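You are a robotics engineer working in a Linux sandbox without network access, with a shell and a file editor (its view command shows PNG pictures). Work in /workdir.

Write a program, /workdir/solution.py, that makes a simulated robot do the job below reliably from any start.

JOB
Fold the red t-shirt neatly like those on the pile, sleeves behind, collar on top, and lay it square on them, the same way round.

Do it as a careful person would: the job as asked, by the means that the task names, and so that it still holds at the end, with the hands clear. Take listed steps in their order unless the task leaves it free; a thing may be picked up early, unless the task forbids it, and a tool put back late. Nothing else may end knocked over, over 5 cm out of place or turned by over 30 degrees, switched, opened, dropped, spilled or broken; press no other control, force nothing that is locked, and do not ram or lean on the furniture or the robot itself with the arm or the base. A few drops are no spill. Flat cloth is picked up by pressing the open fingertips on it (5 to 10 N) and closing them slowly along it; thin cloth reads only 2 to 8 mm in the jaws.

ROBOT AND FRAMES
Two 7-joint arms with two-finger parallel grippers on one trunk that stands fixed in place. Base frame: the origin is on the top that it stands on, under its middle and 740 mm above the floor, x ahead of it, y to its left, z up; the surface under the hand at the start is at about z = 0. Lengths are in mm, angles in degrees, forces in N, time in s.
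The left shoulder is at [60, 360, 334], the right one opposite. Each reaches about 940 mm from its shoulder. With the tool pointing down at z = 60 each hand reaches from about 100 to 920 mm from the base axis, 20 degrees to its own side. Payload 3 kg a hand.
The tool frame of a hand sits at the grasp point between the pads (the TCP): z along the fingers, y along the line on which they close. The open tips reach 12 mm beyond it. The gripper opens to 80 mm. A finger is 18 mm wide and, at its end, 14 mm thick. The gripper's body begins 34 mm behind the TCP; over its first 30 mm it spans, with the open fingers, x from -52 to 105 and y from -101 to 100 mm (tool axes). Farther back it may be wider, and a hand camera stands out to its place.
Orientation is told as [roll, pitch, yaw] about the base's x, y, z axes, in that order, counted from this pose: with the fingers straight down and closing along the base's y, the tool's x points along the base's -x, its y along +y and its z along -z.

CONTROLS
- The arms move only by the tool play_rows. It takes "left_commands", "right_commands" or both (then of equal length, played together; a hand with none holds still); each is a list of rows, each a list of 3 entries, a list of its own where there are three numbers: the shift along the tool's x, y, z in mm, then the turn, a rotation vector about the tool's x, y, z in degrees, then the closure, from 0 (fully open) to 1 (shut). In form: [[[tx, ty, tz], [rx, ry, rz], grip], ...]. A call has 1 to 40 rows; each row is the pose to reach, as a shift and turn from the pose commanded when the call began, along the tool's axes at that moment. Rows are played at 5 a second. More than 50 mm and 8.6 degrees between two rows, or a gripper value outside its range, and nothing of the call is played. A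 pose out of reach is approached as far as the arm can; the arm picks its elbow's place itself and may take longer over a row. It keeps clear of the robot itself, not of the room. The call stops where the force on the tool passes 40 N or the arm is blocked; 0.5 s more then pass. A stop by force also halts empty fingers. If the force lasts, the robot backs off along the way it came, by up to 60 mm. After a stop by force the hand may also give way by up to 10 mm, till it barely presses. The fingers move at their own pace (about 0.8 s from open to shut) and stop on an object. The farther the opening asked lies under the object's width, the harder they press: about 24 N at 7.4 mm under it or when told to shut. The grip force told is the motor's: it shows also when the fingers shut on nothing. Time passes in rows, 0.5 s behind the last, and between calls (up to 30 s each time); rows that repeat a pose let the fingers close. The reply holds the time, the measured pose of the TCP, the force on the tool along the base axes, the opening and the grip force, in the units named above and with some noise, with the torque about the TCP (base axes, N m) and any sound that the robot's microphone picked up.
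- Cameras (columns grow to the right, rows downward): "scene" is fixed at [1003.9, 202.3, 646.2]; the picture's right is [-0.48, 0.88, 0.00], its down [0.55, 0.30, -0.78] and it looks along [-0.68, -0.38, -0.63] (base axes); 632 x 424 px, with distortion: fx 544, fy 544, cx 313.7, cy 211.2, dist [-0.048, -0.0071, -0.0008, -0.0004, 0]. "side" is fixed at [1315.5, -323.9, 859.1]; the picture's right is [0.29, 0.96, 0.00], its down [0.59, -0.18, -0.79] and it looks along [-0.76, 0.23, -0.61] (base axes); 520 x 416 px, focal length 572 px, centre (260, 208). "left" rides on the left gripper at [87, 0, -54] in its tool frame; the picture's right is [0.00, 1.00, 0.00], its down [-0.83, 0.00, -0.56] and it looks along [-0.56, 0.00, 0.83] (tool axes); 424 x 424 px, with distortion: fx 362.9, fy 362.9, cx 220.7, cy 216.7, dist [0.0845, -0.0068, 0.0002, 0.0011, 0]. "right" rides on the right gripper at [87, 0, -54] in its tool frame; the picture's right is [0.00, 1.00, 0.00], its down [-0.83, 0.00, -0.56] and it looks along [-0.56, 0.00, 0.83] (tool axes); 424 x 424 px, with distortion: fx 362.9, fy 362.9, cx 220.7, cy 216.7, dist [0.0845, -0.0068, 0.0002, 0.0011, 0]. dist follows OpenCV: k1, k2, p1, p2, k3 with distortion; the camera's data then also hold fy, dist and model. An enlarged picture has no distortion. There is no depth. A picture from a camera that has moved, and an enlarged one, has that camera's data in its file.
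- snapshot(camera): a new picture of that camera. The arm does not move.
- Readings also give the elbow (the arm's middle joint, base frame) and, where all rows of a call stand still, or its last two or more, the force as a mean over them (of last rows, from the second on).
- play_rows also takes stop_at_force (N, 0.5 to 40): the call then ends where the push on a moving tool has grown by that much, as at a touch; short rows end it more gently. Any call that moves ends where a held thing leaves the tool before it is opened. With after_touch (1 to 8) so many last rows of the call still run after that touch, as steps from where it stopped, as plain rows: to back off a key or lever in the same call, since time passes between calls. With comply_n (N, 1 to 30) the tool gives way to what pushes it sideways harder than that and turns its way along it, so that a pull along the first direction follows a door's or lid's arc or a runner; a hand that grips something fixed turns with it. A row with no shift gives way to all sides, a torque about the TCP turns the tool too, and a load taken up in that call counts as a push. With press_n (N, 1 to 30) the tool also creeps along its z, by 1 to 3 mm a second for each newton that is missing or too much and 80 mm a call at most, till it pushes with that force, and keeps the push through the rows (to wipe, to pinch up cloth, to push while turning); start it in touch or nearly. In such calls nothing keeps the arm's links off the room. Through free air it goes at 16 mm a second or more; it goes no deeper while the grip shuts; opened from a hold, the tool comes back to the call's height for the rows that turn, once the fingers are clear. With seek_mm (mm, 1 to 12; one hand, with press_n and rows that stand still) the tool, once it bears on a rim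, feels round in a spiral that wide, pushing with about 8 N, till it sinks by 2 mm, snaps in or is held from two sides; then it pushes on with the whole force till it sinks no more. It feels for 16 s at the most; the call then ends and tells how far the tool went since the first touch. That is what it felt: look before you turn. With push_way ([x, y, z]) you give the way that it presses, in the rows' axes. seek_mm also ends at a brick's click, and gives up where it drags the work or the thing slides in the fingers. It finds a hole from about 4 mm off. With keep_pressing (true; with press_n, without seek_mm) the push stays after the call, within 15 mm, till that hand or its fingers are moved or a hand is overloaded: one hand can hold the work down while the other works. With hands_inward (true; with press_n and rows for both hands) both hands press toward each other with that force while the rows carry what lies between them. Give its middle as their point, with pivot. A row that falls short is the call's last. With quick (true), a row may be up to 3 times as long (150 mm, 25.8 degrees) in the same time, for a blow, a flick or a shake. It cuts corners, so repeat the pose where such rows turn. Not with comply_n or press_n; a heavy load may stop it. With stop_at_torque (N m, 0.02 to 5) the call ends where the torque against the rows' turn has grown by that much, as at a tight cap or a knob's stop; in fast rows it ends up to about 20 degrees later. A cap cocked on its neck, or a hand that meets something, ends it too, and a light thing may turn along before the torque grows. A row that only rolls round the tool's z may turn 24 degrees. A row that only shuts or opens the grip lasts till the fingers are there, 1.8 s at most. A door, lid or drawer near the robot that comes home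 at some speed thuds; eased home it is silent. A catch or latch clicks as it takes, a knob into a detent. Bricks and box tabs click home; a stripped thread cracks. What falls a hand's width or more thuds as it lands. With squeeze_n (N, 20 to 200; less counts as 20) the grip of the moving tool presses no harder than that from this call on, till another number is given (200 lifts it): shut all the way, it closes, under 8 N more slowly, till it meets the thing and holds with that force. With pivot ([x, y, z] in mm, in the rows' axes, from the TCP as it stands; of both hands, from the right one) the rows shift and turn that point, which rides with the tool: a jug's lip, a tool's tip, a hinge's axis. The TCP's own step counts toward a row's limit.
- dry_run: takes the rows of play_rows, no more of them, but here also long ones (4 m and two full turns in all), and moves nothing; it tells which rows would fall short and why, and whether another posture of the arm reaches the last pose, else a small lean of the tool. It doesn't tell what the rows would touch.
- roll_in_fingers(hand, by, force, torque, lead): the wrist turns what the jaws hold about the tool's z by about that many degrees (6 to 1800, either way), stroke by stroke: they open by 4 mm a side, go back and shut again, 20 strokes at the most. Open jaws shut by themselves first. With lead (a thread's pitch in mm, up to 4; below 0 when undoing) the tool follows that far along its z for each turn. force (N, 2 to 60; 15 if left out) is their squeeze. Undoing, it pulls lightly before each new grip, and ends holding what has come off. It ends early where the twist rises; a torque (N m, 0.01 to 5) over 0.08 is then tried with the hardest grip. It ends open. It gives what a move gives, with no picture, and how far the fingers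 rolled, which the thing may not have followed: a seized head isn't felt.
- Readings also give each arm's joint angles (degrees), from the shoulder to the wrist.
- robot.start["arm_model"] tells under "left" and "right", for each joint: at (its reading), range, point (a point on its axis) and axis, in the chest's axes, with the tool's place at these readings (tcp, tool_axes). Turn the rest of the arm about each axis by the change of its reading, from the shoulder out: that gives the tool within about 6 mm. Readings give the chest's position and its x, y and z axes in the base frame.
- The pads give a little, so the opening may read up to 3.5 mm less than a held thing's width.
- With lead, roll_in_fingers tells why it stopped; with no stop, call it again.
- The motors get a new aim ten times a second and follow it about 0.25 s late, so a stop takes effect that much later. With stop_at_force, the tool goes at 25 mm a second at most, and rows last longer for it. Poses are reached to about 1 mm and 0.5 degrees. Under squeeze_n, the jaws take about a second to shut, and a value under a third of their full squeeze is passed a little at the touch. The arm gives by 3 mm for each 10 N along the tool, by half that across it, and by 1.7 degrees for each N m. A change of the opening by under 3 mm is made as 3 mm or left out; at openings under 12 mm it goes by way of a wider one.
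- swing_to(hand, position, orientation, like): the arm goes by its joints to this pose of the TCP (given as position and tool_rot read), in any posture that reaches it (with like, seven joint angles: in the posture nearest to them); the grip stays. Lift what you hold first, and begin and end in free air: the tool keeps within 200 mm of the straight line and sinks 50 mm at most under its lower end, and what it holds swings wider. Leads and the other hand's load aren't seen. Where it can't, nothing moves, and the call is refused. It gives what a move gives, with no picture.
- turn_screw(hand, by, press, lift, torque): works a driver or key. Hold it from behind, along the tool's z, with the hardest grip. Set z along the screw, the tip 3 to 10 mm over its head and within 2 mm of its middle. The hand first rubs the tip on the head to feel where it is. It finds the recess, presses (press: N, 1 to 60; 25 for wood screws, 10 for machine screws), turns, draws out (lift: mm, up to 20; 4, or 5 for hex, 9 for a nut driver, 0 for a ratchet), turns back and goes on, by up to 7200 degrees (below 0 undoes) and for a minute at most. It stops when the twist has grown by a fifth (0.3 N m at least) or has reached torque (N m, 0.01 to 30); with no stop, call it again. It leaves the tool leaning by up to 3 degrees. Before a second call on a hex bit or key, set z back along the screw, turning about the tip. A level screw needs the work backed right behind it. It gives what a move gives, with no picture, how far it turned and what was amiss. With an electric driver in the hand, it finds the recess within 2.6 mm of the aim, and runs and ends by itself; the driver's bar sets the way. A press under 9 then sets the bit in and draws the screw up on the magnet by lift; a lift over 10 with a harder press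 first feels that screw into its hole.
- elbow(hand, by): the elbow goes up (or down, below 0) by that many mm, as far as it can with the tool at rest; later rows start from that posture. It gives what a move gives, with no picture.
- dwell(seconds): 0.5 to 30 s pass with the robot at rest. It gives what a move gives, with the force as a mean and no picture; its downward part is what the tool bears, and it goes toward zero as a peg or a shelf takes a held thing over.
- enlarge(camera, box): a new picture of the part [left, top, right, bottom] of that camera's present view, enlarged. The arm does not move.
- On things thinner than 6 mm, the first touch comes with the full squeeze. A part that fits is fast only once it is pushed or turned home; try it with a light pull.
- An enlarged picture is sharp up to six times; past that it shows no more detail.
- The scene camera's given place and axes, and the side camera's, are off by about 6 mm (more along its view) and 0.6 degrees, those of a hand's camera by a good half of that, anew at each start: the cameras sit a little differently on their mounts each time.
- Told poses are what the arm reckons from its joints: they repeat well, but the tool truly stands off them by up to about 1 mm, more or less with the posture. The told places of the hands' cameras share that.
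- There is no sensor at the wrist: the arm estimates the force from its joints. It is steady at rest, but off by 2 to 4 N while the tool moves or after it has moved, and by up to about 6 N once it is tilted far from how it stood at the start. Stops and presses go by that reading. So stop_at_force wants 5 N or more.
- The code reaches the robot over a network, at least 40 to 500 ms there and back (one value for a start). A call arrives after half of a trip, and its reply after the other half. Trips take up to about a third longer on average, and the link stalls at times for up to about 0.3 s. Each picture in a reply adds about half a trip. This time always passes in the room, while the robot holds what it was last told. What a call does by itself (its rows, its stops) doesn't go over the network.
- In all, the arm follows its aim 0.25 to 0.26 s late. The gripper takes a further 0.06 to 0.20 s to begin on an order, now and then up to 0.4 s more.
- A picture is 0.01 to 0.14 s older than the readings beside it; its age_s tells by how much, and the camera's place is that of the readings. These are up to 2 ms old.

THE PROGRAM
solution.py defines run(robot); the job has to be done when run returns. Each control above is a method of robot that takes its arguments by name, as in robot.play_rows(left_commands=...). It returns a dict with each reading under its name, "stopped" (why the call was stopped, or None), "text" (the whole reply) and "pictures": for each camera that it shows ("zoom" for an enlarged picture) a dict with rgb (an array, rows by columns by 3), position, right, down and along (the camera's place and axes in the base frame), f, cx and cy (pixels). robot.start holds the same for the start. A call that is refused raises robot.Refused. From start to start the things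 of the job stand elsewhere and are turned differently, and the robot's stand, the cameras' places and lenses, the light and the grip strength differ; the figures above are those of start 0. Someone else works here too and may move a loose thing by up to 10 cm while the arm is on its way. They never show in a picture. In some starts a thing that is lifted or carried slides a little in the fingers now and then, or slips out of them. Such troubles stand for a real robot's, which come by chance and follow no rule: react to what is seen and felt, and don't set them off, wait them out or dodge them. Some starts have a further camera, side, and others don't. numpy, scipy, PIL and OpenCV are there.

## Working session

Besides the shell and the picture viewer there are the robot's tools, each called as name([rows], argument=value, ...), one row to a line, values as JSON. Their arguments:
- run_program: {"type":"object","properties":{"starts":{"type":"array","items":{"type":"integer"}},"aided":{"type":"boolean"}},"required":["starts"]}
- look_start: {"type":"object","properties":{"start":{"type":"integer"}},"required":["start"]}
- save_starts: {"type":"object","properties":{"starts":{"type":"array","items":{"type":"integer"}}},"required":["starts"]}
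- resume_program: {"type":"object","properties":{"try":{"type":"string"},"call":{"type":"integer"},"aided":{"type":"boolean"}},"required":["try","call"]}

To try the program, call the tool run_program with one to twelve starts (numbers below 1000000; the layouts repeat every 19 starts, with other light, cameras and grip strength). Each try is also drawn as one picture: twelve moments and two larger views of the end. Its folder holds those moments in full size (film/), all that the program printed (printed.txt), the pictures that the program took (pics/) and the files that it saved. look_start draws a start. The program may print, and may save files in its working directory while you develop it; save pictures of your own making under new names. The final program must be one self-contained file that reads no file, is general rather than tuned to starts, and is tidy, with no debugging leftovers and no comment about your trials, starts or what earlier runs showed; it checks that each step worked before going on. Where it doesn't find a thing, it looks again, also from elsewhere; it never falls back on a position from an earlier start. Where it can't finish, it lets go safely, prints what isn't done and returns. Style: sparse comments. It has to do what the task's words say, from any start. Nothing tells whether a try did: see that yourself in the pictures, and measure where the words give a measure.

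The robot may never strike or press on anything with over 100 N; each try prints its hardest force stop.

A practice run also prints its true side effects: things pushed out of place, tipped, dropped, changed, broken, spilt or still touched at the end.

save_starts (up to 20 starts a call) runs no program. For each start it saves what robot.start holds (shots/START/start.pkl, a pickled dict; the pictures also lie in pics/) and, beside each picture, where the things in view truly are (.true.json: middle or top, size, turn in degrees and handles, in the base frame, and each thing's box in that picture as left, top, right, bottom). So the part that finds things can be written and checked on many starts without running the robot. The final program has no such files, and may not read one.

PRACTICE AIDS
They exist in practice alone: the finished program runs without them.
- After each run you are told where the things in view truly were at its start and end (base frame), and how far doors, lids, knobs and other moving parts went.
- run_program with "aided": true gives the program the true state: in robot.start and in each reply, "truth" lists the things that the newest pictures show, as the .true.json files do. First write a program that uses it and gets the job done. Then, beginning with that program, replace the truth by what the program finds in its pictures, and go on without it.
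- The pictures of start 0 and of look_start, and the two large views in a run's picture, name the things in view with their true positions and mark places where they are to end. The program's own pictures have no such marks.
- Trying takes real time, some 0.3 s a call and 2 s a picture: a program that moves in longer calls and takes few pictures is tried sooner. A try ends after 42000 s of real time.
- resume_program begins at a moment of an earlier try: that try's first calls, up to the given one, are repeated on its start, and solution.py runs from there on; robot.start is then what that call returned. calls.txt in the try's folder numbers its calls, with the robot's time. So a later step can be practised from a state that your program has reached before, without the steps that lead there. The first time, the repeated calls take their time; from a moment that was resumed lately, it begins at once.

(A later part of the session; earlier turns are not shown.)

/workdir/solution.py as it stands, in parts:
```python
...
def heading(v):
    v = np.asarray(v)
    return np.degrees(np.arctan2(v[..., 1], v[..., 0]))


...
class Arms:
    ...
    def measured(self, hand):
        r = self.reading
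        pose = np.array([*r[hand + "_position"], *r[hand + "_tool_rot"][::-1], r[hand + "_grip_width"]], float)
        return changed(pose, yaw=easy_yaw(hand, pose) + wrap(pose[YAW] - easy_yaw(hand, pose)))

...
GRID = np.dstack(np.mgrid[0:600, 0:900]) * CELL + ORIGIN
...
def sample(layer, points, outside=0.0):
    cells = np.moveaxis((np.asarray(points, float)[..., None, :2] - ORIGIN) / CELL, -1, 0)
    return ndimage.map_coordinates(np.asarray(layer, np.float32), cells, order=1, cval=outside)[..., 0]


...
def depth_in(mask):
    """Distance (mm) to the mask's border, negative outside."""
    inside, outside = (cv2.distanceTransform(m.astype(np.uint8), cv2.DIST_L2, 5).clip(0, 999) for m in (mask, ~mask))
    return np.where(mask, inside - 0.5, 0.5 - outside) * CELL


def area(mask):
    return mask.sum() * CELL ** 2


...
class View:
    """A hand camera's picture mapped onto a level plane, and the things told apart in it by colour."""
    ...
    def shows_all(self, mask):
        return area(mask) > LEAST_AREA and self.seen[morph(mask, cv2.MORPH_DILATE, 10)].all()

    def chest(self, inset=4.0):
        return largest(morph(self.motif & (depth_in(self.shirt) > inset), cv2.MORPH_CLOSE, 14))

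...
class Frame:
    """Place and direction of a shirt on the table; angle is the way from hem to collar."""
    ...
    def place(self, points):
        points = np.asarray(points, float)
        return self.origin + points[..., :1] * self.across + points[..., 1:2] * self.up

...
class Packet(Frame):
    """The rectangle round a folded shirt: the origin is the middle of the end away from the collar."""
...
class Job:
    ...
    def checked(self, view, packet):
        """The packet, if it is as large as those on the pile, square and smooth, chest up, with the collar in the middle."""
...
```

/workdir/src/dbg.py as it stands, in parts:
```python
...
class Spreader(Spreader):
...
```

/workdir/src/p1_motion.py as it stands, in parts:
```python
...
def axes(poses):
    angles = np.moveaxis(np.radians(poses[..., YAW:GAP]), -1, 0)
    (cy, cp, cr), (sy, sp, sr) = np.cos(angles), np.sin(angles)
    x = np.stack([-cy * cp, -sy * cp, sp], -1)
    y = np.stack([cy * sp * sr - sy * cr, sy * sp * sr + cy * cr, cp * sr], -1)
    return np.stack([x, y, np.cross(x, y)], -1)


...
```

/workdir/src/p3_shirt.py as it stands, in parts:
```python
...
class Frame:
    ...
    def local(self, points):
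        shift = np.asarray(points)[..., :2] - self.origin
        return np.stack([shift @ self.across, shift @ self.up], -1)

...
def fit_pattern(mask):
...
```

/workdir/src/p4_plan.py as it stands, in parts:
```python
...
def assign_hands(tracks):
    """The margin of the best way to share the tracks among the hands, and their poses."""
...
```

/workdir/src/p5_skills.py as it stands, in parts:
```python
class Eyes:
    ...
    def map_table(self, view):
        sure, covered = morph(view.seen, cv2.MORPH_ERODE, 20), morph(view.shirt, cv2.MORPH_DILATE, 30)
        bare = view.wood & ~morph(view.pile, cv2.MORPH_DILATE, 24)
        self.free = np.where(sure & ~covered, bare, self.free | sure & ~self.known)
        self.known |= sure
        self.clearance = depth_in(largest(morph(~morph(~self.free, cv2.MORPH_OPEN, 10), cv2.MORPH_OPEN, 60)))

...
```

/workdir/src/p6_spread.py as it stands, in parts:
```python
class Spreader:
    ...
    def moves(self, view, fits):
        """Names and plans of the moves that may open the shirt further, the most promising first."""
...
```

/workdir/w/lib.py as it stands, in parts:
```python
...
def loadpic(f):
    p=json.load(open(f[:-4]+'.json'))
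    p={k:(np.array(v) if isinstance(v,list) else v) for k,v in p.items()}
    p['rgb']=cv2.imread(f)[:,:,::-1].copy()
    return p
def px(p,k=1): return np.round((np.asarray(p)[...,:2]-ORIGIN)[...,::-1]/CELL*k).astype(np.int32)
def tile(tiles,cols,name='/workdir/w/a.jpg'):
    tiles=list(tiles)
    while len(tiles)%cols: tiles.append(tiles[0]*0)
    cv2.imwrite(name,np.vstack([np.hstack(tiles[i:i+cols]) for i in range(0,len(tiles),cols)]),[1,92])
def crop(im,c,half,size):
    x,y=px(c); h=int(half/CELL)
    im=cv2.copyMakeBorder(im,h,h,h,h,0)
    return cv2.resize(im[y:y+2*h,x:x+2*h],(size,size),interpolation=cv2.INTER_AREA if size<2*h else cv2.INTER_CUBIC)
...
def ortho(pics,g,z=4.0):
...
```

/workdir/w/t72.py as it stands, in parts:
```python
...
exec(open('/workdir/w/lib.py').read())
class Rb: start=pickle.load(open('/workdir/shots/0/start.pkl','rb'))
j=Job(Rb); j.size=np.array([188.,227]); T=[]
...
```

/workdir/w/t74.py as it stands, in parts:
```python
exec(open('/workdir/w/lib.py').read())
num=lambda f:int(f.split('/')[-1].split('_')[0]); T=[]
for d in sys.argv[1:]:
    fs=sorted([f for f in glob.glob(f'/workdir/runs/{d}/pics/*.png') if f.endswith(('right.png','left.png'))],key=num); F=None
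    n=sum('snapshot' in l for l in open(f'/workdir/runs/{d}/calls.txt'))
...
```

View /workdir/w/a.jpg

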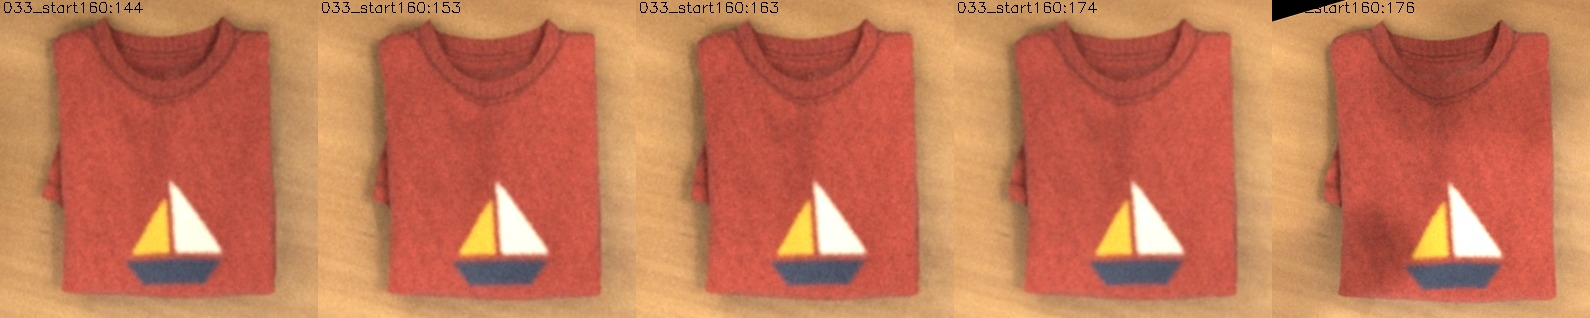

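```bash
cd /workdir; cp old/031/final.py solution.py; mv src/exp_tuck.py old/
cat > w/t75.py <<'E'
exec(open('/workdir/w/lib.py').read())
class Rb: start=pickle.load(open('/workdir/shots/0/start.pkl','rb'))
j=Job(Rb); j.size=np.array([188.,227]); R=[]
num=lambda f:int(f.split('/')[-1].split('_')[0])
for d in sorted(glob.glob('/workdir/runs/03[012]_start*')):
    fs=sorted([f for f in glob.glob(d+'/pics/*.png') if f.endswith(('right.png','left.png'))],key=num)[9:]
    for i,f in enumerate(fs):
        p=loadpic(f)
        if p['position'][2]>560: continue
        v=View(p,12)
        if not v.shows_all(v.shirt) or area(v.chest())<300 or area(v.shirt)>62000: continue
        last=f==fs[-1] and '173' not in d
        if not last and area(v.shirt)>47000: continue
        z=54 if last else 12
        v=View(p,z); k=Packet(v.shirt,heading(GRID[v.shirt].mean(0)-GRID[v.chest()].mean(0)))
        if not last:
            try: j.checked(v,k)
            except Untidy: continue
        g=-sample(depth_in(k.mask),k.corners)
        y,x=np.mgrid[135:-135:-1.35,-135:135:1.35]; im=ortho([p],Frame(k.middle,k.angle).place(np.dstack([x,y])),z)
        R.append(dict(tag=d.split('/')[-1].replace('_start',':')+':'+str(num(f)),last=last,g=g,full=k.fullness,size=k.size,im=im))
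pickle.dump(R,open('/workdir/w/corners.pkl','wb'))
for last in (0,1):
    Q=[r for r in R if r['last']==last]
    print(last,len(Q),'bottom',np.sort([r['g'][:2].max() for r in Q]).round()[-16:],'top',np.sort([r['g'][2:].max() for r in Q]).round()[-16:])
    print('   full',np.sort([r['full'] for r in Q]).round(3)[:14],'width',np.sort([r['size'][0] for r in Q]).round()[-12:])
R.sort(key=lambda r:-r['g'].max()); T=[]
for r in R[:24]:
    im=r['im']; im=np.clip(im*(190/np.median(im[80:130,60:140,2])),0,255).astype(np.uint8)
    cv2.putText(im,r['tag']+' END'*r['last'],(2,12),0,.45,(255,255,255),1); cv2.putText(im,str(r['g'].round().astype(int))+' %.2f'%r['full'],(2,196),0,.42,(255,255,255),1); T.append(im)
tile(T,8)
E
python3 w/t75.py
```

```text
0 81 bottom [11. 11. 11. 12. 12. 12. 12. 13. 13. 13. 14. 14. 14. 15. 17. 20.] top [25. 25. 25. 25. 26. 26. 26. 27. 27. 28. 31. 32. 32. 32. 32. 34.]
   full [0.864 0.868 0.873 0.874 0.881 0.883 0.883 0.883 0.883 0.884 0.887 0.887
 0.887 0.888] width [200. 201. 201. 204. 205. 206. 206. 207. 207. 207. 208. 209.]
1 35 bottom [14. 14. 15. 15. 15. 15. 16. 16. 16. 16. 16. 17. 17. 18. 24. 34.] top [18. 18. 18. 18. 18. 19. 19. 19. 20. 20. 22. 22. 23. 24. 24. 34.]
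   full [0.862 0.873 0.88  0.886 0.887 0.889 0.891 0.892 0.897 0.901 0.902 0.904
 0.904 0.907] width [196. 197. 199. 199. 201. 202. 202. 202. 203. 203. 203. 211.]
```

View /workdir/w/a.jpg

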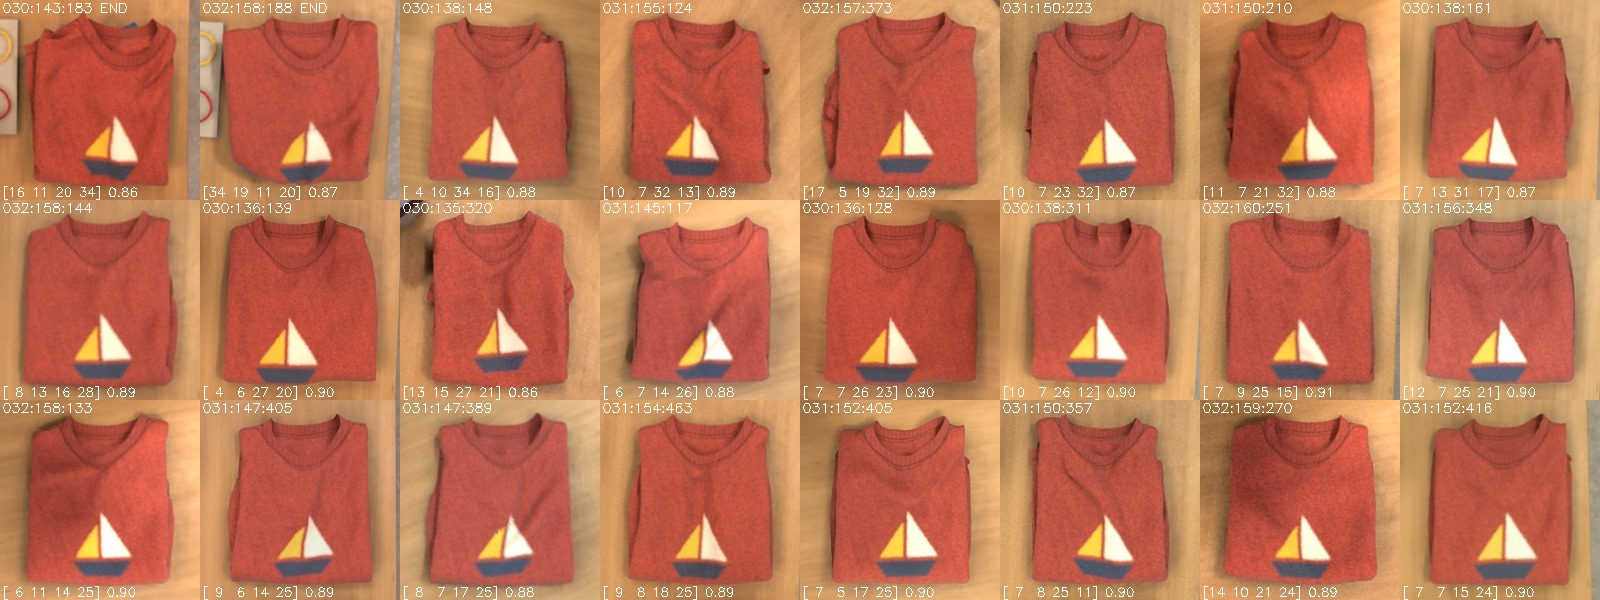

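```bash
cd /workdir; cat > w/t76.py <<'E'
exec(open('/workdir/w/lib.py').read())
num=lambda f:int(f.split('/')[-1].split('_')[0]); T=[]
for s,k,rel in ((192,205,[290,130]),(173,174,[290,90])):
    class Rb: start=pickle.load(open('/workdir/shots/2/start.pkl','rb'))
    j=Job(Rb); fs=sorted([f for f in glob.glob(f'/workdir/runs/032_start{s}/pics/*.png') if f.endswith(('right.png','left.png')) and 0<num(f)<=k],key=num)[4:]
    for i,f in enumerate(fs):
        p=loadpic(f)
        if i==3: j.eyes.pile=Packet(View(p,34).pile); continue
        v=View(p,4 if p['position'][2]>540 else 12); j.eyes.map_table(v)
    sp=Spreader(j.eyes,j.hands); sp.history=['hang','hang']; j.hands.released=[np.array(rel,float)]
    name,(tracks,mid)=next(m for m in sp.moves(v,fit_pattern(v.shirt)) if m[1])
    paths=assign_hands(tracks)[1]; im=v.rgb[:,:,::-1].copy(); im[abs(j.eyes.clearance)<1.5]=(0,255,255)
    pile=(abs(Frame([647,-268],136).local(GRID))<[94,114]).all(-1); dp=depth_in(pile); im[abs(dp)<1.5]=(255,255,255)
    for h,P in paths.items():
        cv2.polylines(im,[px(P[-4:])],False,(0,255,0),1)
        Q=np.vstack([np.linspace(a,b,12) for a,b in zip(P[-4:-1],P[-3:])])
        for nm,pts in (('finger',[[x,y,z] for x in(-9,9) for y in(-14,14,30) for z in (12,-10)]),('body',[[x,y,-34] for x in(-52,0,50,105) for y in(-100,-50,0,50,100)])):
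            W=Q[:,None,:3]+np.einsum('nij,mj->nmi',axes(Q),np.array(pts,float)); low=W[...,2]<44
            if low.any(): print(s,name,h,nm,'deepest in pile %.0f'%sample(dp,W[low]).max(),'lowest z %.0f'%W[...,2].min())
        print('  ',h,P[-3:].round().tolist(),'clear',sample(j.eyes.clearance,P[-3:]).round())
    T.append(crop(im,[450,-130],400,500))
tile(T,2)
E
python3 w/t76.py
```

```text
192 ends left finger deepest in pile -416 lowest z 8
192 ends left body deepest in pile -319 lowest z 42
   left [[272.0, 130.0, 48.0, -225.0, -8.0, -0.0, 0.0], [315.0, 173.0, 21.0, -225.0, -7.0, 0.0, 0.0], [327.0, 184.0, 21.0, -225.0, -6.0, 0.0, 0.0]] clear [116.  55.  39.]
192 ends right finger deepest in pile 5 lowest z 9
   right [[574.0, -172.0, 48.0, 135.0, 0.0, 0.0, 0.0], [617.0, -129.0, 21.0, 135.0, 0.0, 0.0, 0.0], [628.0, -117.0, 21.0, 135.0, 0.0, 0.0, 0.0]] clear [17. 18. 25.]
173 ends right finger deepest in pile 7 lowest z 9
   right [[575.0, -173.0, 48.0, -45.0, 0.0, 0.0, 0.0], [618.0, -130.0, 21.0, -45.0, 0.0, 0.0, 0.0], [629.0, -119.0, 21.0, -45.0, 0.0, 0.0, 0.0]] clear [18. 21. 28.]
173 ends left finger deepest in pile -417 lowest z 8
   left [[271.0, 131.0, 48.0, -45.0, 8.0, 0.0, 0.0], [314.0, 174.0, 21.0, -45.0, 7.0, 0.0, 0.0], [325.0, 185.0, 21.0, -45.0, 7.0, 0.0, 0.0]] clear [118.  58.  42.]
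```

View /workdir/w/a.jpg

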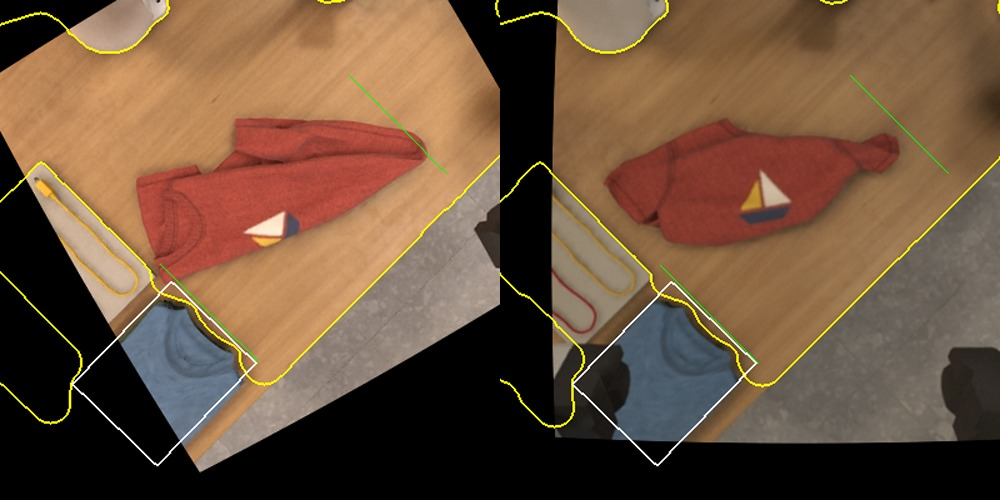

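```bash
cd /workdir && ls && ls src && wc -l src/*.py solution.py && cmp solution.py old/031/final.py && echo same && cat w/ed.py
```

```text
old
pics
runs
shots
solution.py
src
start0
w
dbg.py
exp.py
p1_motion.py
p2_vision.py
p3_shirt.py
p4_plan.py
p5_skills.py
p6_spread.py
p7_job.py
   125 src/dbg.py
     1 src/exp.py
   276 src/p1_motion.py
   152 src/p2_vision.py
   204 src/p3_shirt.py
   150 src/p4_plan.py
   201 src/p5_skills.py
   163 src/p6_spread.py
   172 src/p7_job.py
  1318 solution.py
  2762 total
same
def sub(p,*pairs):
    p='/workdir/src/'+p; s=open(p).read()
    for a,b in pairs:
        assert s.count(a)==1,(p,a,s.count(a))
        s=s.replace(a,b)
    open(p,'w').write(s)
```

```bash
cd /workdir && cat src/p1_motion.py src/p2_vision.py
```

```text
"""Spreads the red t-shirt, folds it like those on the pile and lays it on them."""
import contextlib
import functools
import itertools
import re

import cv2
import numpy as np
from scipy import ndimage
from scipy.spatial import cKDTree
from scipy.spatial.transform import Rotation

# A pose is (x, y, z, yaw, pitch, roll, opening) in mm and degrees.
X, Y, Z, YAW, PITCH, ROLL, GAP = range(7)
HANDS = ("left", "right")
SIDE = {"left": 1, "right": -1}
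OTHER = {"left": "right", "right": "left"}
SHOULDER = {h: np.array([60.0, 360.0 * SIDE[h], 334.0]) for h in HANDS}
PARK = {h: np.array([430.0, 500.0 * SIDE[h], 260.0, -25.0 * SIDE[h], 0, 0, 80]) for h in HANDS}
PARK_JOINTS = [-21, -22, 0, 152, 0, 49, -46]
UPPER_ARM, FOREARM, WRIST_OFFSET, TOOL_LENGTH = 326.6, 392.8, 88.0, 207.0
BALL_RADII = np.array([85, 80, 80, 85, 58, 58, 54, 38, 38, 30])
CAMERA = np.array([87.0, 0.0, -54.0])
HOVER = 100.0
EMPTY_GAP = 0.8


class Failed(Exception):
    """The job cannot go on."""


class Untidy(Failed):
    """The shirt has to be spread out and folded anew."""


def length(v):
    return np.sqrt(np.einsum("...i,...i", v, v))


def unit(v):
    return v / (length(v)[..., None] + 1e-9)


def heading(v):
    v = np.asarray(v)
    return np.degrees(np.arctan2(v[..., 1], v[..., 0]))


def way(angle):
    return np.stack([np.cos(np.radians(angle)), np.sin(np.radians(angle))], -1)


def wrap(angle, period=360.0):
    return (angle + period / 2) % period - period / 2


def axes(poses):
    angles = np.moveaxis(np.radians(poses[..., YAW:GAP]), -1, 0)
    (cy, cp, cr), (sy, sp, sr) = np.cos(angles), np.sin(angles)
    x = np.stack([-cy * cp, -sy * cp, sp], -1)
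    y = np.stack([cy * sp * sr - sy * cr, sy * sp * sr + cy * cr, cp * sr], -1)
    return np.stack([x, y, np.cross(x, y)], -1)


def easy_yaw(hand, poses):
    """The yaw at which the last joint is in the middle of its range."""
    return heading(poses[..., :2] - SHOULDER[hand][:2]) - 45 * SIDE[hand]


def arm_model(hand, poses):
    """Centres of balls that cover the arm, and the arm's margins (mm) to its limits and to the robot's stand."""
    shoulder, tcp = SHOULDER[hand], poses[..., :3]
    tx, ty, tz = np.moveaxis(axes(poses), -1, 0)
    top = tcp - TOOL_LENGTH * tz
    elbow = shoulder + [0, 0, 300]
    for _ in range(2):
        back = elbow - top
        wrist = top + WRIST_OFFSET * unit(back - (back * tz).sum(-1, keepdims=True) * tz)
        reach = length(wrist - shoulder)[..., None]
        out = (wrist - shoulder) / reach
        along = np.clip((UPPER_ARM ** 2 - FOREARM ** 2 + reach ** 2) / (2 * reach), -UPPER_ARM, UPPER_ARM)
        elbow = shoulder + along * out + np.sqrt(UPPER_ARM ** 2 - along ** 2) * unit([0, 0, 1] - out[..., 2:] * out)
    palm = tcp - 65 * tz
    balls = np.stack([elbow, (2 * elbow + wrist) / 3, (elbow + 2 * wrist) / 3, wrist, top, tcp - 135 * tz,
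                      palm, palm + 68 * ty, palm - 68 * ty, palm + 90 * tx], -2)
    posts = [(length(balls[..., 3:, :2] - at) - BALL_RADII[3:]).min(-1) - radius
             for at, radius in (([0, 0], 40), (shoulder[:2], 95), (SHOULDER[OTHER[hand]][:2], 110))]
    aside, above = length((wrist - shoulder)[..., :2]), np.maximum((wrist - shoulder)[..., Z], 0)
    twist = abs(poses[..., YAW] - easy_yaw(hand, poses))
    bend = 0.4 * (length(np.cross(elbow - top, tz)) - 150)
    touch = length((tcp - shoulder)[..., :2]) + 3 * tcp[..., Z] - 297
    return balls, np.stack([np.hypot(aside, above) - 220, aside - 140, 705 - reach[..., 0], 3 * (158 - twist), touch, bend, *posts], -1)


def margins(poses):
    balls, limits = zip(*(arm_model(h, poses.get(h, PARK[h])) for h in HANDS))
    gaps = length(balls[0][..., :, None, :] - balls[1][..., None, :, :]) - BALL_RADII - BALL_RADII[:, None]
    return np.concatenate([limit for h, limit in zip(HANDS, limits) if h in poses] + [gaps.min((-1, -2))[..., None] - 12], -1)


def room(poses):
    """Margin (mm) of simultaneous hand poses to the arms' limits and to each other; a hand with no pose is parked."""
    return margins(poses).min(-1)


def sweep(hand, start, end, steps=12):
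    """Poses from start to end that swing round the shoulder, never closer to it than the ends."""
    share = np.linspace(0, 1, steps + 1)[1:]
    start, end = np.broadcast_arrays(start, end)
    poses = start[..., None, :] + share[:, None] * (end - start)[..., None, :]
    a, b = (p[..., None, :2] - SHOULDER[hand][:2] for p in (start, end))
    radius = length(a) + share * (length(b) - length(a))
    poses[..., :2] = SHOULDER[hand][:2] + radius[..., None] * way(heading(a) + share * (heading(b) - heading(a)))
    return poses


def changed(pose, **values):
    pose = np.array(pose, float)
    for name, value in values.items():
        pose[..., ("x", "y", "z", "yaw", "pitch", "roll", "gap").index(name)] = value
    return pose


def leeway(poses):
    """Least and most change of yaw, pitch and roll that a hand holding cloth can afford; more high in the air."""
    air = np.clip((poses[..., Z:YAW] - 130) / 150, 0, 1)
    roll = np.clip(poses[..., Z:YAW] - 21, 0, 12) * [0, 0, 1]
    return [-12, -14, 0] - air * [12, 18, 20] - roll, [12, 22, 0] + air * [12, 10, 20] + roll


def leaned(hand, poses):
    """Tips the tool where that eases a pose too near to the shoulder or too far from it."""
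    out = poses[..., :2] - SHOULDER[hand][:2]
    reach = np.hypot(length(out) - WRIST_OFFSET, poses[..., Z] + TOOL_LENGTH - SHOULDER[hand][Z])
    wanted = np.maximum(345 - length(out), 0) * (poses[..., Z] < 300) - np.maximum(reach - 675, 0)
    low, high = (limit[..., 1:] for limit in leeway(poses))
    effect = way(poses[..., YAW] - heading(out))
    use = effect * high / high[..., :1]
    lean = np.degrees(wanted[..., None] * use / ((use * effect).sum(-1, keepdims=True) + 0.15) / TOOL_LENGTH)
    pitch, roll = np.moveaxis(np.clip(poses[..., PITCH:GAP] + lean, low, high), -1, 0)
    return changed(poses, pitch=pitch, roll=roll)


def eased(poses):
    """Tips and turns the tools, step by step, wherever that gives cramped arms more room."""
    def strain(trial):
        turned = sum(((trial[h] - first[h]) ** 2).sum(-1) for h in trial)
        return (np.maximum(20 - margins(trial), 0) ** 2).sum(-1) + 0.3 * turned

    cramped = room(poses) < 15
    first = {h: p[cramped] for h, p in poses.items()}
    best, least = dict(first), strain(first)
    for step, hand, axis in itertools.product((12, -12, 10, -10, 6, -6, 3, -3) * bool(cramped.any()), poses, np.eye(3)):
        low, high = leeway(first[hand]) + first[hand][:, YAW:GAP] * [1, 0, 0]
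        trial = best[hand].copy()
        trial[:, YAW:GAP] = np.clip(trial[:, YAW:GAP] + step * axis, low, high)
        cost = strain({**best, hand: trial})
        best[hand], least = np.where((cost < least)[:, None], trial, best[hand]), np.minimum(cost, least)
    poses = {h: p.copy() for h, p in poses.items()}
    for h in poses:
        poses[h][cramped] = best[h]
    return poses


class Arms:
    def __init__(self, robot):
        self.robot, self.reading = robot, robot.start
        self.pose = {h: self.measured(h) for h in HANDS}
        self.released, self.last_row = [], 0

    def measured(self, hand):
        r = self.reading
        pose = np.array([*r[hand + "_position"], *r[hand + "_tool_rot"][::-1], r[hand + "_grip_width"]], float)
        return changed(pose, yaw=easy_yaw(hand, pose) + wrap(pose[YAW] - easy_yaw(hand, pose)))

    def holds(self, hand):
        return self.reading[hand + "_grip_width"] > EMPTY_GAP

    def play(self, rows, **options):
        """Plays one pose a row; tells whether all of them were reached."""
        count = len(next(iter(rows.values())))
        for part in np.array_split(np.arange(count), -(-count // 40)):
            commands = {}
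            for h in rows:
                poses, frame = np.asarray(rows[h])[part], axes(self.pose[h])
                shifts = (poses[:, :3] - self.pose[h][:3]) @ frame
                turns = Rotation.from_matrix(frame.T @ axes(poses)).as_rotvec(degrees=True)
                grips = np.clip(1 - poses[:, GAP] / 80, 0, 1)
                commands[h + "_commands"] = [list(row) for row in zip(shifts.tolist(), turns.tolist(), grips.tolist())]
            self.reading = self.robot.play_rows(**commands, **options)
            reached = not self.reading["stopped"]
            for h in rows:
                aim, now = np.array(rows[h][part[-1]], float), self.measured(h)
                off = wrap(now[YAW:GAP] - aim[YAW:GAP])
                if self.reading["stopped"] or abs(off).max() > 1.5:
                    aim[YAW:GAP] += off
                if "press_n" not in options and (length(now[:3] - aim[:3]) > 12 or abs(off).max() > 6):
                    reached = False
                aim[:3] = now[:3]
                self.pose[h] = aim
            if not reached:
                self.last_row = part[0] + max(map(int, re.findall(r"row (\d+)", self.reading["text"])), default=len(part)) - 1
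                return False
        return True

    def timed(self, paths, speed):
        """Rows along the paths, easing in and out, at about that speed (mm/s) at most."""
        paths = {h: np.vstack([self.pose[h], p]) for h, p in paths.items()}
        steps = np.array([np.diff(p, axis=0) for p in paths.values()])
        turning = abs(steps[..., YAW]) + length(steps[..., PITCH:GAP])
        cost = np.maximum(length(steps[..., :3]) / (speed / 5), turning / 8.2).max(0) + 1e-6
        at = np.r_[0, np.cumsum(cost)]
        pace = np.r_[0.5, np.ones(max(0, int(np.ceil(at[-1] - 1.4)))), 0.65, 0.25]
        times = np.cumsum(pace) / pace.sum() * at[-1]
        return {h: np.stack([np.interp(times, at, column) for column in p.T], 1) for h, p in paths.items()}

    def follow(self, paths, speed=235):
        """Goes along the paths; where the arms get in each other's way, goes on in smaller steps."""
        for share in (1, 0.5, 0.25):
            rows = self.timed(paths, speed * share)
            if self.play(rows):
                return True
            if self.reading["stopped"]:
                break
            paths = {h: r[min(self.last_row, len(r) - 1):] for h, r in rows.items()}
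            self.lift_elbows()
        return False

    def lift_elbows(self):
        for h in HANDS:
            if length(arm_model(h, self.pose[h])[0][0] - self.reading[h + "_elbow"]) > 70:
                with contextlib.suppress(self.robot.Refused):
                    self.reading = self.robot.elbow(hand=h, by=150)

    def swing(self, hand, pose):
        with contextlib.suppress(self.robot.Refused):
            self.reading = self.robot.swing_to(hand=hand, position=pose[:3].tolist(), orientation=wrap(pose[ROLL:Z:-1]).tolist(),
                                               like=PARK_JOINTS)
            self.pose[hand] = self.measured(hand)

    def flipped(self):
        """The hands whose shoulder has turned over to the posture in which its first joint soon runs out."""
        return [h for h in HANDS if abs(np.dot(self.reading[h + "_joint angles"][:3], [1, 0, -1])) > 170]

    def rise(self):
        low = {h: [changed(p, z=HOVER)] for h, p in self.pose.items() if p[Z] < HOVER - 12}
        if low:
            self.follow(low)
        for h in self.flipped():
            above = changed(self.pose[h], z=max(self.pose[h][Z], 2 * HOVER))
            self.play(self.timed({h: [above]}, 200))
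            self.swing(h, above)
        self.lift_elbows()

    def route(self, goals):
        """Paths to the goals, in the order that keeps the arms farthest apart."""
        routes = [[goals], [PARK, goals]]
        for h in HANDS:
            routes += [[{**goals, h: self.pose[h]}, goals], [{**goals, h: PARK[h]}, goals],
                       [{**self.pose, h: PARK[h]}, {**goals, h: PARK[h]}, goals]]
        options = []
        for route in routes:
            paths = {h: np.vstack([sweep(h, a[h], b[h]) for a, b in zip([self.pose] + route, route)]) for h in HANDS}
            options.append((min(room(paths).min(), 25) - 5 * len(route), paths))
        return max(options, key=lambda option: option[0])[1]

    def travel(self, goals):
        """Takes the empty hands to the goals and parks a hand that has none."""
        goals = {**PARK, **goals}
        self.rise()
        if self.follow(self.route(goals)):
            return True
        self.rise()
        for h in sorted(HANDS, key=lambda h: length(self.pose[h][:2] - PARK[h][:2])):
            self.swing(h, PARK[h])
        return self.follow(self.route(goals))


# Pictures are redrawn as seen from straight above, on a grid over the table.
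CELL = 2.0
ORIGIN = np.array([-200.0, -900.0])
GRID = np.dstack(np.mgrid[0:600, 0:900]) * CELL + ORIGIN
LEAST_AREA = 8000.0
WOOD_HUE = (0.29, 0.41)


def project(picture, points):
    rays = np.asarray(points, float) - picture["position"]
    depth = rays @ picture["along"]
    depth = np.where(depth > 1, depth, np.nan)
    x, y = rays @ picture["right"] / depth, rays @ picture["down"] / depth
    k1, k2, p1, p2, k3 = picture.get("dist", np.zeros(5))
    r = np.where(x * x + y * y < 1.5, x * x + y * y, np.nan)
    x, y = x * k + 2 * p1 * x * y + p2 * (r + 2 * x * x), y * k + p1 * (r + 2 * y * y) + 2 * p2 * x * y
    return np.stack([picture["f"] * x + picture["cx"], picture.get("fy", picture["f"]) * y + picture["cy"]], -1)


def sample(layer, points, outside=0.0):
    cells = np.moveaxis((np.asarray(points, float)[..., None, :2] - ORIGIN) / CELL, -1, 0)
    return ndimage.map_coordinates(np.asarray(layer, np.float32), cells, order=1, cval=outside)[..., 0]


def morph(mask, operation, size):
    cells = int(size / CELL) | 1
    disc = cv2.getStructuringElement(cv2.MORPH_ELLIPSE, (cells, cells))
    return cv2.morphologyEx(mask.astype(np.uint8), operation, disc) > 0


def largest(mask):
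    labels, count = ndimage.label(mask)
    return labels == 1 + np.argmax(np.bincount(labels.ravel())[1:]) if count else mask


def depth_in(mask):
    """Distance (mm) to the mask's border, negative outside."""
    inside, outside = (cv2.distanceTransform(m.astype(np.uint8), cv2.DIST_L2, 5).clip(0, 999) for m in (mask, ~mask))
    return np.where(mask, inside - 0.5, 0.5 - outside) * CELL


def area(mask):
    return mask.sum() * CELL ** 2


def resampled(polygon, spacing):
    closed = np.vstack([polygon, polygon[:1]])
    at = np.r_[0, np.cumsum(length(np.diff(closed, axis=0)))]
    count = int(at[-1] / spacing)
    marks = (np.arange(count) + 0.5) * at[-1] / count
    points = np.stack([np.interp(marks, at, column) for column in closed.T], 1)
    tangents = unit(np.roll(points, -1, 0) - np.roll(points, 1, 0))
    sense = np.sign(cv2.contourArea(points.astype(np.float32), True))
    return points, sense * tangents[:, ::-1] * [1, -1]


def outline(mask, spacing=4.0):
    """Points along the mask's border and their outward normals."""
    contours, _ = cv2.findContours(mask.astype(np.uint8), cv2.RETR_EXTERNAL, cv2.CHAIN_APPROX_NONE)
    border = max(contours, key=len)[:, 0, ::-1] * CELL + ORIGIN
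    points, normals = resampled(ndimage.gaussian_filter1d(border, 1.5, axis=0, mode="wrap"), spacing)
    return points + normals * CELL / 2, normals


def middle_of(mask):
    return (GRID[mask].min(0) + GRID[mask].max(0)) / 2


def tips(mask):
    """Corners of the outline, and the share of cloth round each (small for a sharp one)."""
    border = outline(mask)[0]
    disc = cv2.getStructuringElement(cv2.MORPH_ELLIPSE, (51, 51)).astype(np.float32)
    fullness = sample(cv2.filter2D(mask.astype(np.float32), -1, disc / disc.sum()), border)
    corner = (fullness == ndimage.minimum_filter1d(fullness, 21, mode="wrap")) & (fullness < max(0.40, fullness.min() + 0.03))
    return border[corner], fullness[corner]


def inward(mask, tip):
    cells = GRID[mask]
    return unit(cells[length(cells - tip) < 45].mean(0) - tip)


def well_inside(mask, points, depth=14.0):
    """The nearest points that lie that deep in the mask."""
    cells = GRID[depth_in(mask) >= depth]
    return cells[cKDTree(cells).query(points)[1]] if len(cells) else points


def hues(rgb, seen):
    """How much warmer and yellower each place is than the wooden table, which cancels a camera's colour cast."""
    colour = np.log(cv2.GaussianBlur(rgb.astype(np.float32), (0, 0), 0.6) + 6)
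    hue = colour[..., :2] - colour[..., 1:]
    brown = hue[seen & (abs(hue @ [1, -1] + 0.11) < 0.14) & (rgb.max(-1) < 250) & (rgb.min(-1) > 20)]
    if len(brown):
        brown = brown[brown.sum(1) > max(np.percentile(brown.sum(1), 93) - 0.3, 0.25)]
    return np.moveaxis(hue - (np.median(brown, axis=0) if len(brown) > 1000 else WOOD_HUE), -1, 0)


class View:
    """A hand camera's picture mapped onto a level plane, and the things told apart in it by colour."""

    def __init__(self, picture, level=4.0):
        self.picture = picture
        rgb = np.ascontiguousarray(picture["rgb"])
        pixels = project(picture, np.dstack([GRID, np.full(GRID.shape[:2], level)]))
        u, v = np.moveaxis(np.nan_to_num(pixels, nan=-9).astype(np.float32) - 0.5, -1, 0)
        self.rgb = cv2.remap(rgb, u, v, cv2.INTER_LINEAR)
        u, v = u / (rgb.shape[1] - 1), v / (rgb.shape[0] - 1)
        fingers = (v > 0.71) & (abs(u - 0.5) > 0.27)
        self.seen = (u > 0) & (u < 1) & (v > 0) & (v < 1) & ~fingers
        warm, yellow = hues(self.rgb, self.seen)
        red = self.seen & (warm - yellow > 0.39) & (warm > 0.11)
        self.wood = self.seen & ~red & (warm + yellow > -0.28) & (yellow - warm < 0.28)
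        cloth = red & morph(largest(morph(red, cv2.MORPH_OPEN, 10)), cv2.MORPH_DILATE, 10)
        self.motif = morph(morph(cloth, cv2.MORPH_CLOSE, 110) & self.seen & ~red & ~self.wood, cv2.MORPH_OPEN, 6)
        self.shirt = ndimage.binary_fill_holes(morph(cloth | self.motif, cv2.MORPH_CLOSE, 6))
        cool = self.seen & (warm < -0.33) & ~self.shirt
        self.pile = ndimage.binary_fill_holes(largest(morph(cool, cv2.MORPH_OPEN, 22)))
        self.pile_rim = largest(morph(cool & (warm + yellow < -0.85), cv2.MORPH_OPEN, 6) | morph(self.shirt, cv2.MORPH_DILATE, 14)) & cool

    def shows_all(self, mask):
        return area(mask) > LEAST_AREA and self.seen[morph(mask, cv2.MORPH_DILATE, 10)].all()

    def chest(self, inset=4.0):
        return largest(morph(self.motif & (depth_in(self.shirt) > inset), cv2.MORPH_CLOSE, 14))

    def roughness(self, region):
        """How unevenly (%) the plain cloth in the region is shaded."""
        plain = ((depth_in(self.shirt) > 6) & ~morph(self.motif, cv2.MORPH_DILATE, 12)).astype(np.float32)
        shade = np.log(self.rgb[..., 0].astype(np.float32) + 6) * plain
        fine, coarse = (cv2.GaussianBlur(shade, (0, 0), blur) / (cv2.GaussianBlur(plain, (0, 0), blur) + 1e-6) for blur in (1, 5))
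        return 100 * (fine - coarse)[region & (plain > 0)].std()

    def face_up(self):
        return area(self.chest(30)) > 500


def aiming_error(first, second):
    """Shift (px) of a camera's true centre, from two views straight down that differ by a turn about the vertical."""
    window = np.clip(depth_in(first.seen & second.seen) / 60 - 0.5, 0, 1)
    colours = [np.log(view.rgb.astype(np.float32) + 6) for view in (first, second)]
    details = [(cv2.GaussianBlur(c, (0, 0), 1) - cv2.GaussianBlur(c, (0, 0), 4)) * window[..., None] for c in colours]
    a, b = ((d - 0.8 * d.mean(-1, keepdims=True)).astype(np.float32) for d in details)
    match = cv2.resize(cv2.matchTemplate(b, a[20:-20, 20:-20], cv2.TM_CCORR_NORMED), None, fx=9, fy=9, interpolation=cv2.INTER_CUBIC)
    if match.max() < 0.4:
        return np.zeros(2)
    shift = (np.array(np.unravel_index(match.argmax(), match.shape)) - len(match) // 2) * CELL / 9
    turn = np.transpose([np.subtract(second.picture[axis], first.picture[axis])[:2] for axis in ("right", "down")])
    return np.linalg.solve(turn, shift) * first.picture["f"] / first.picture["position"][Z]
```

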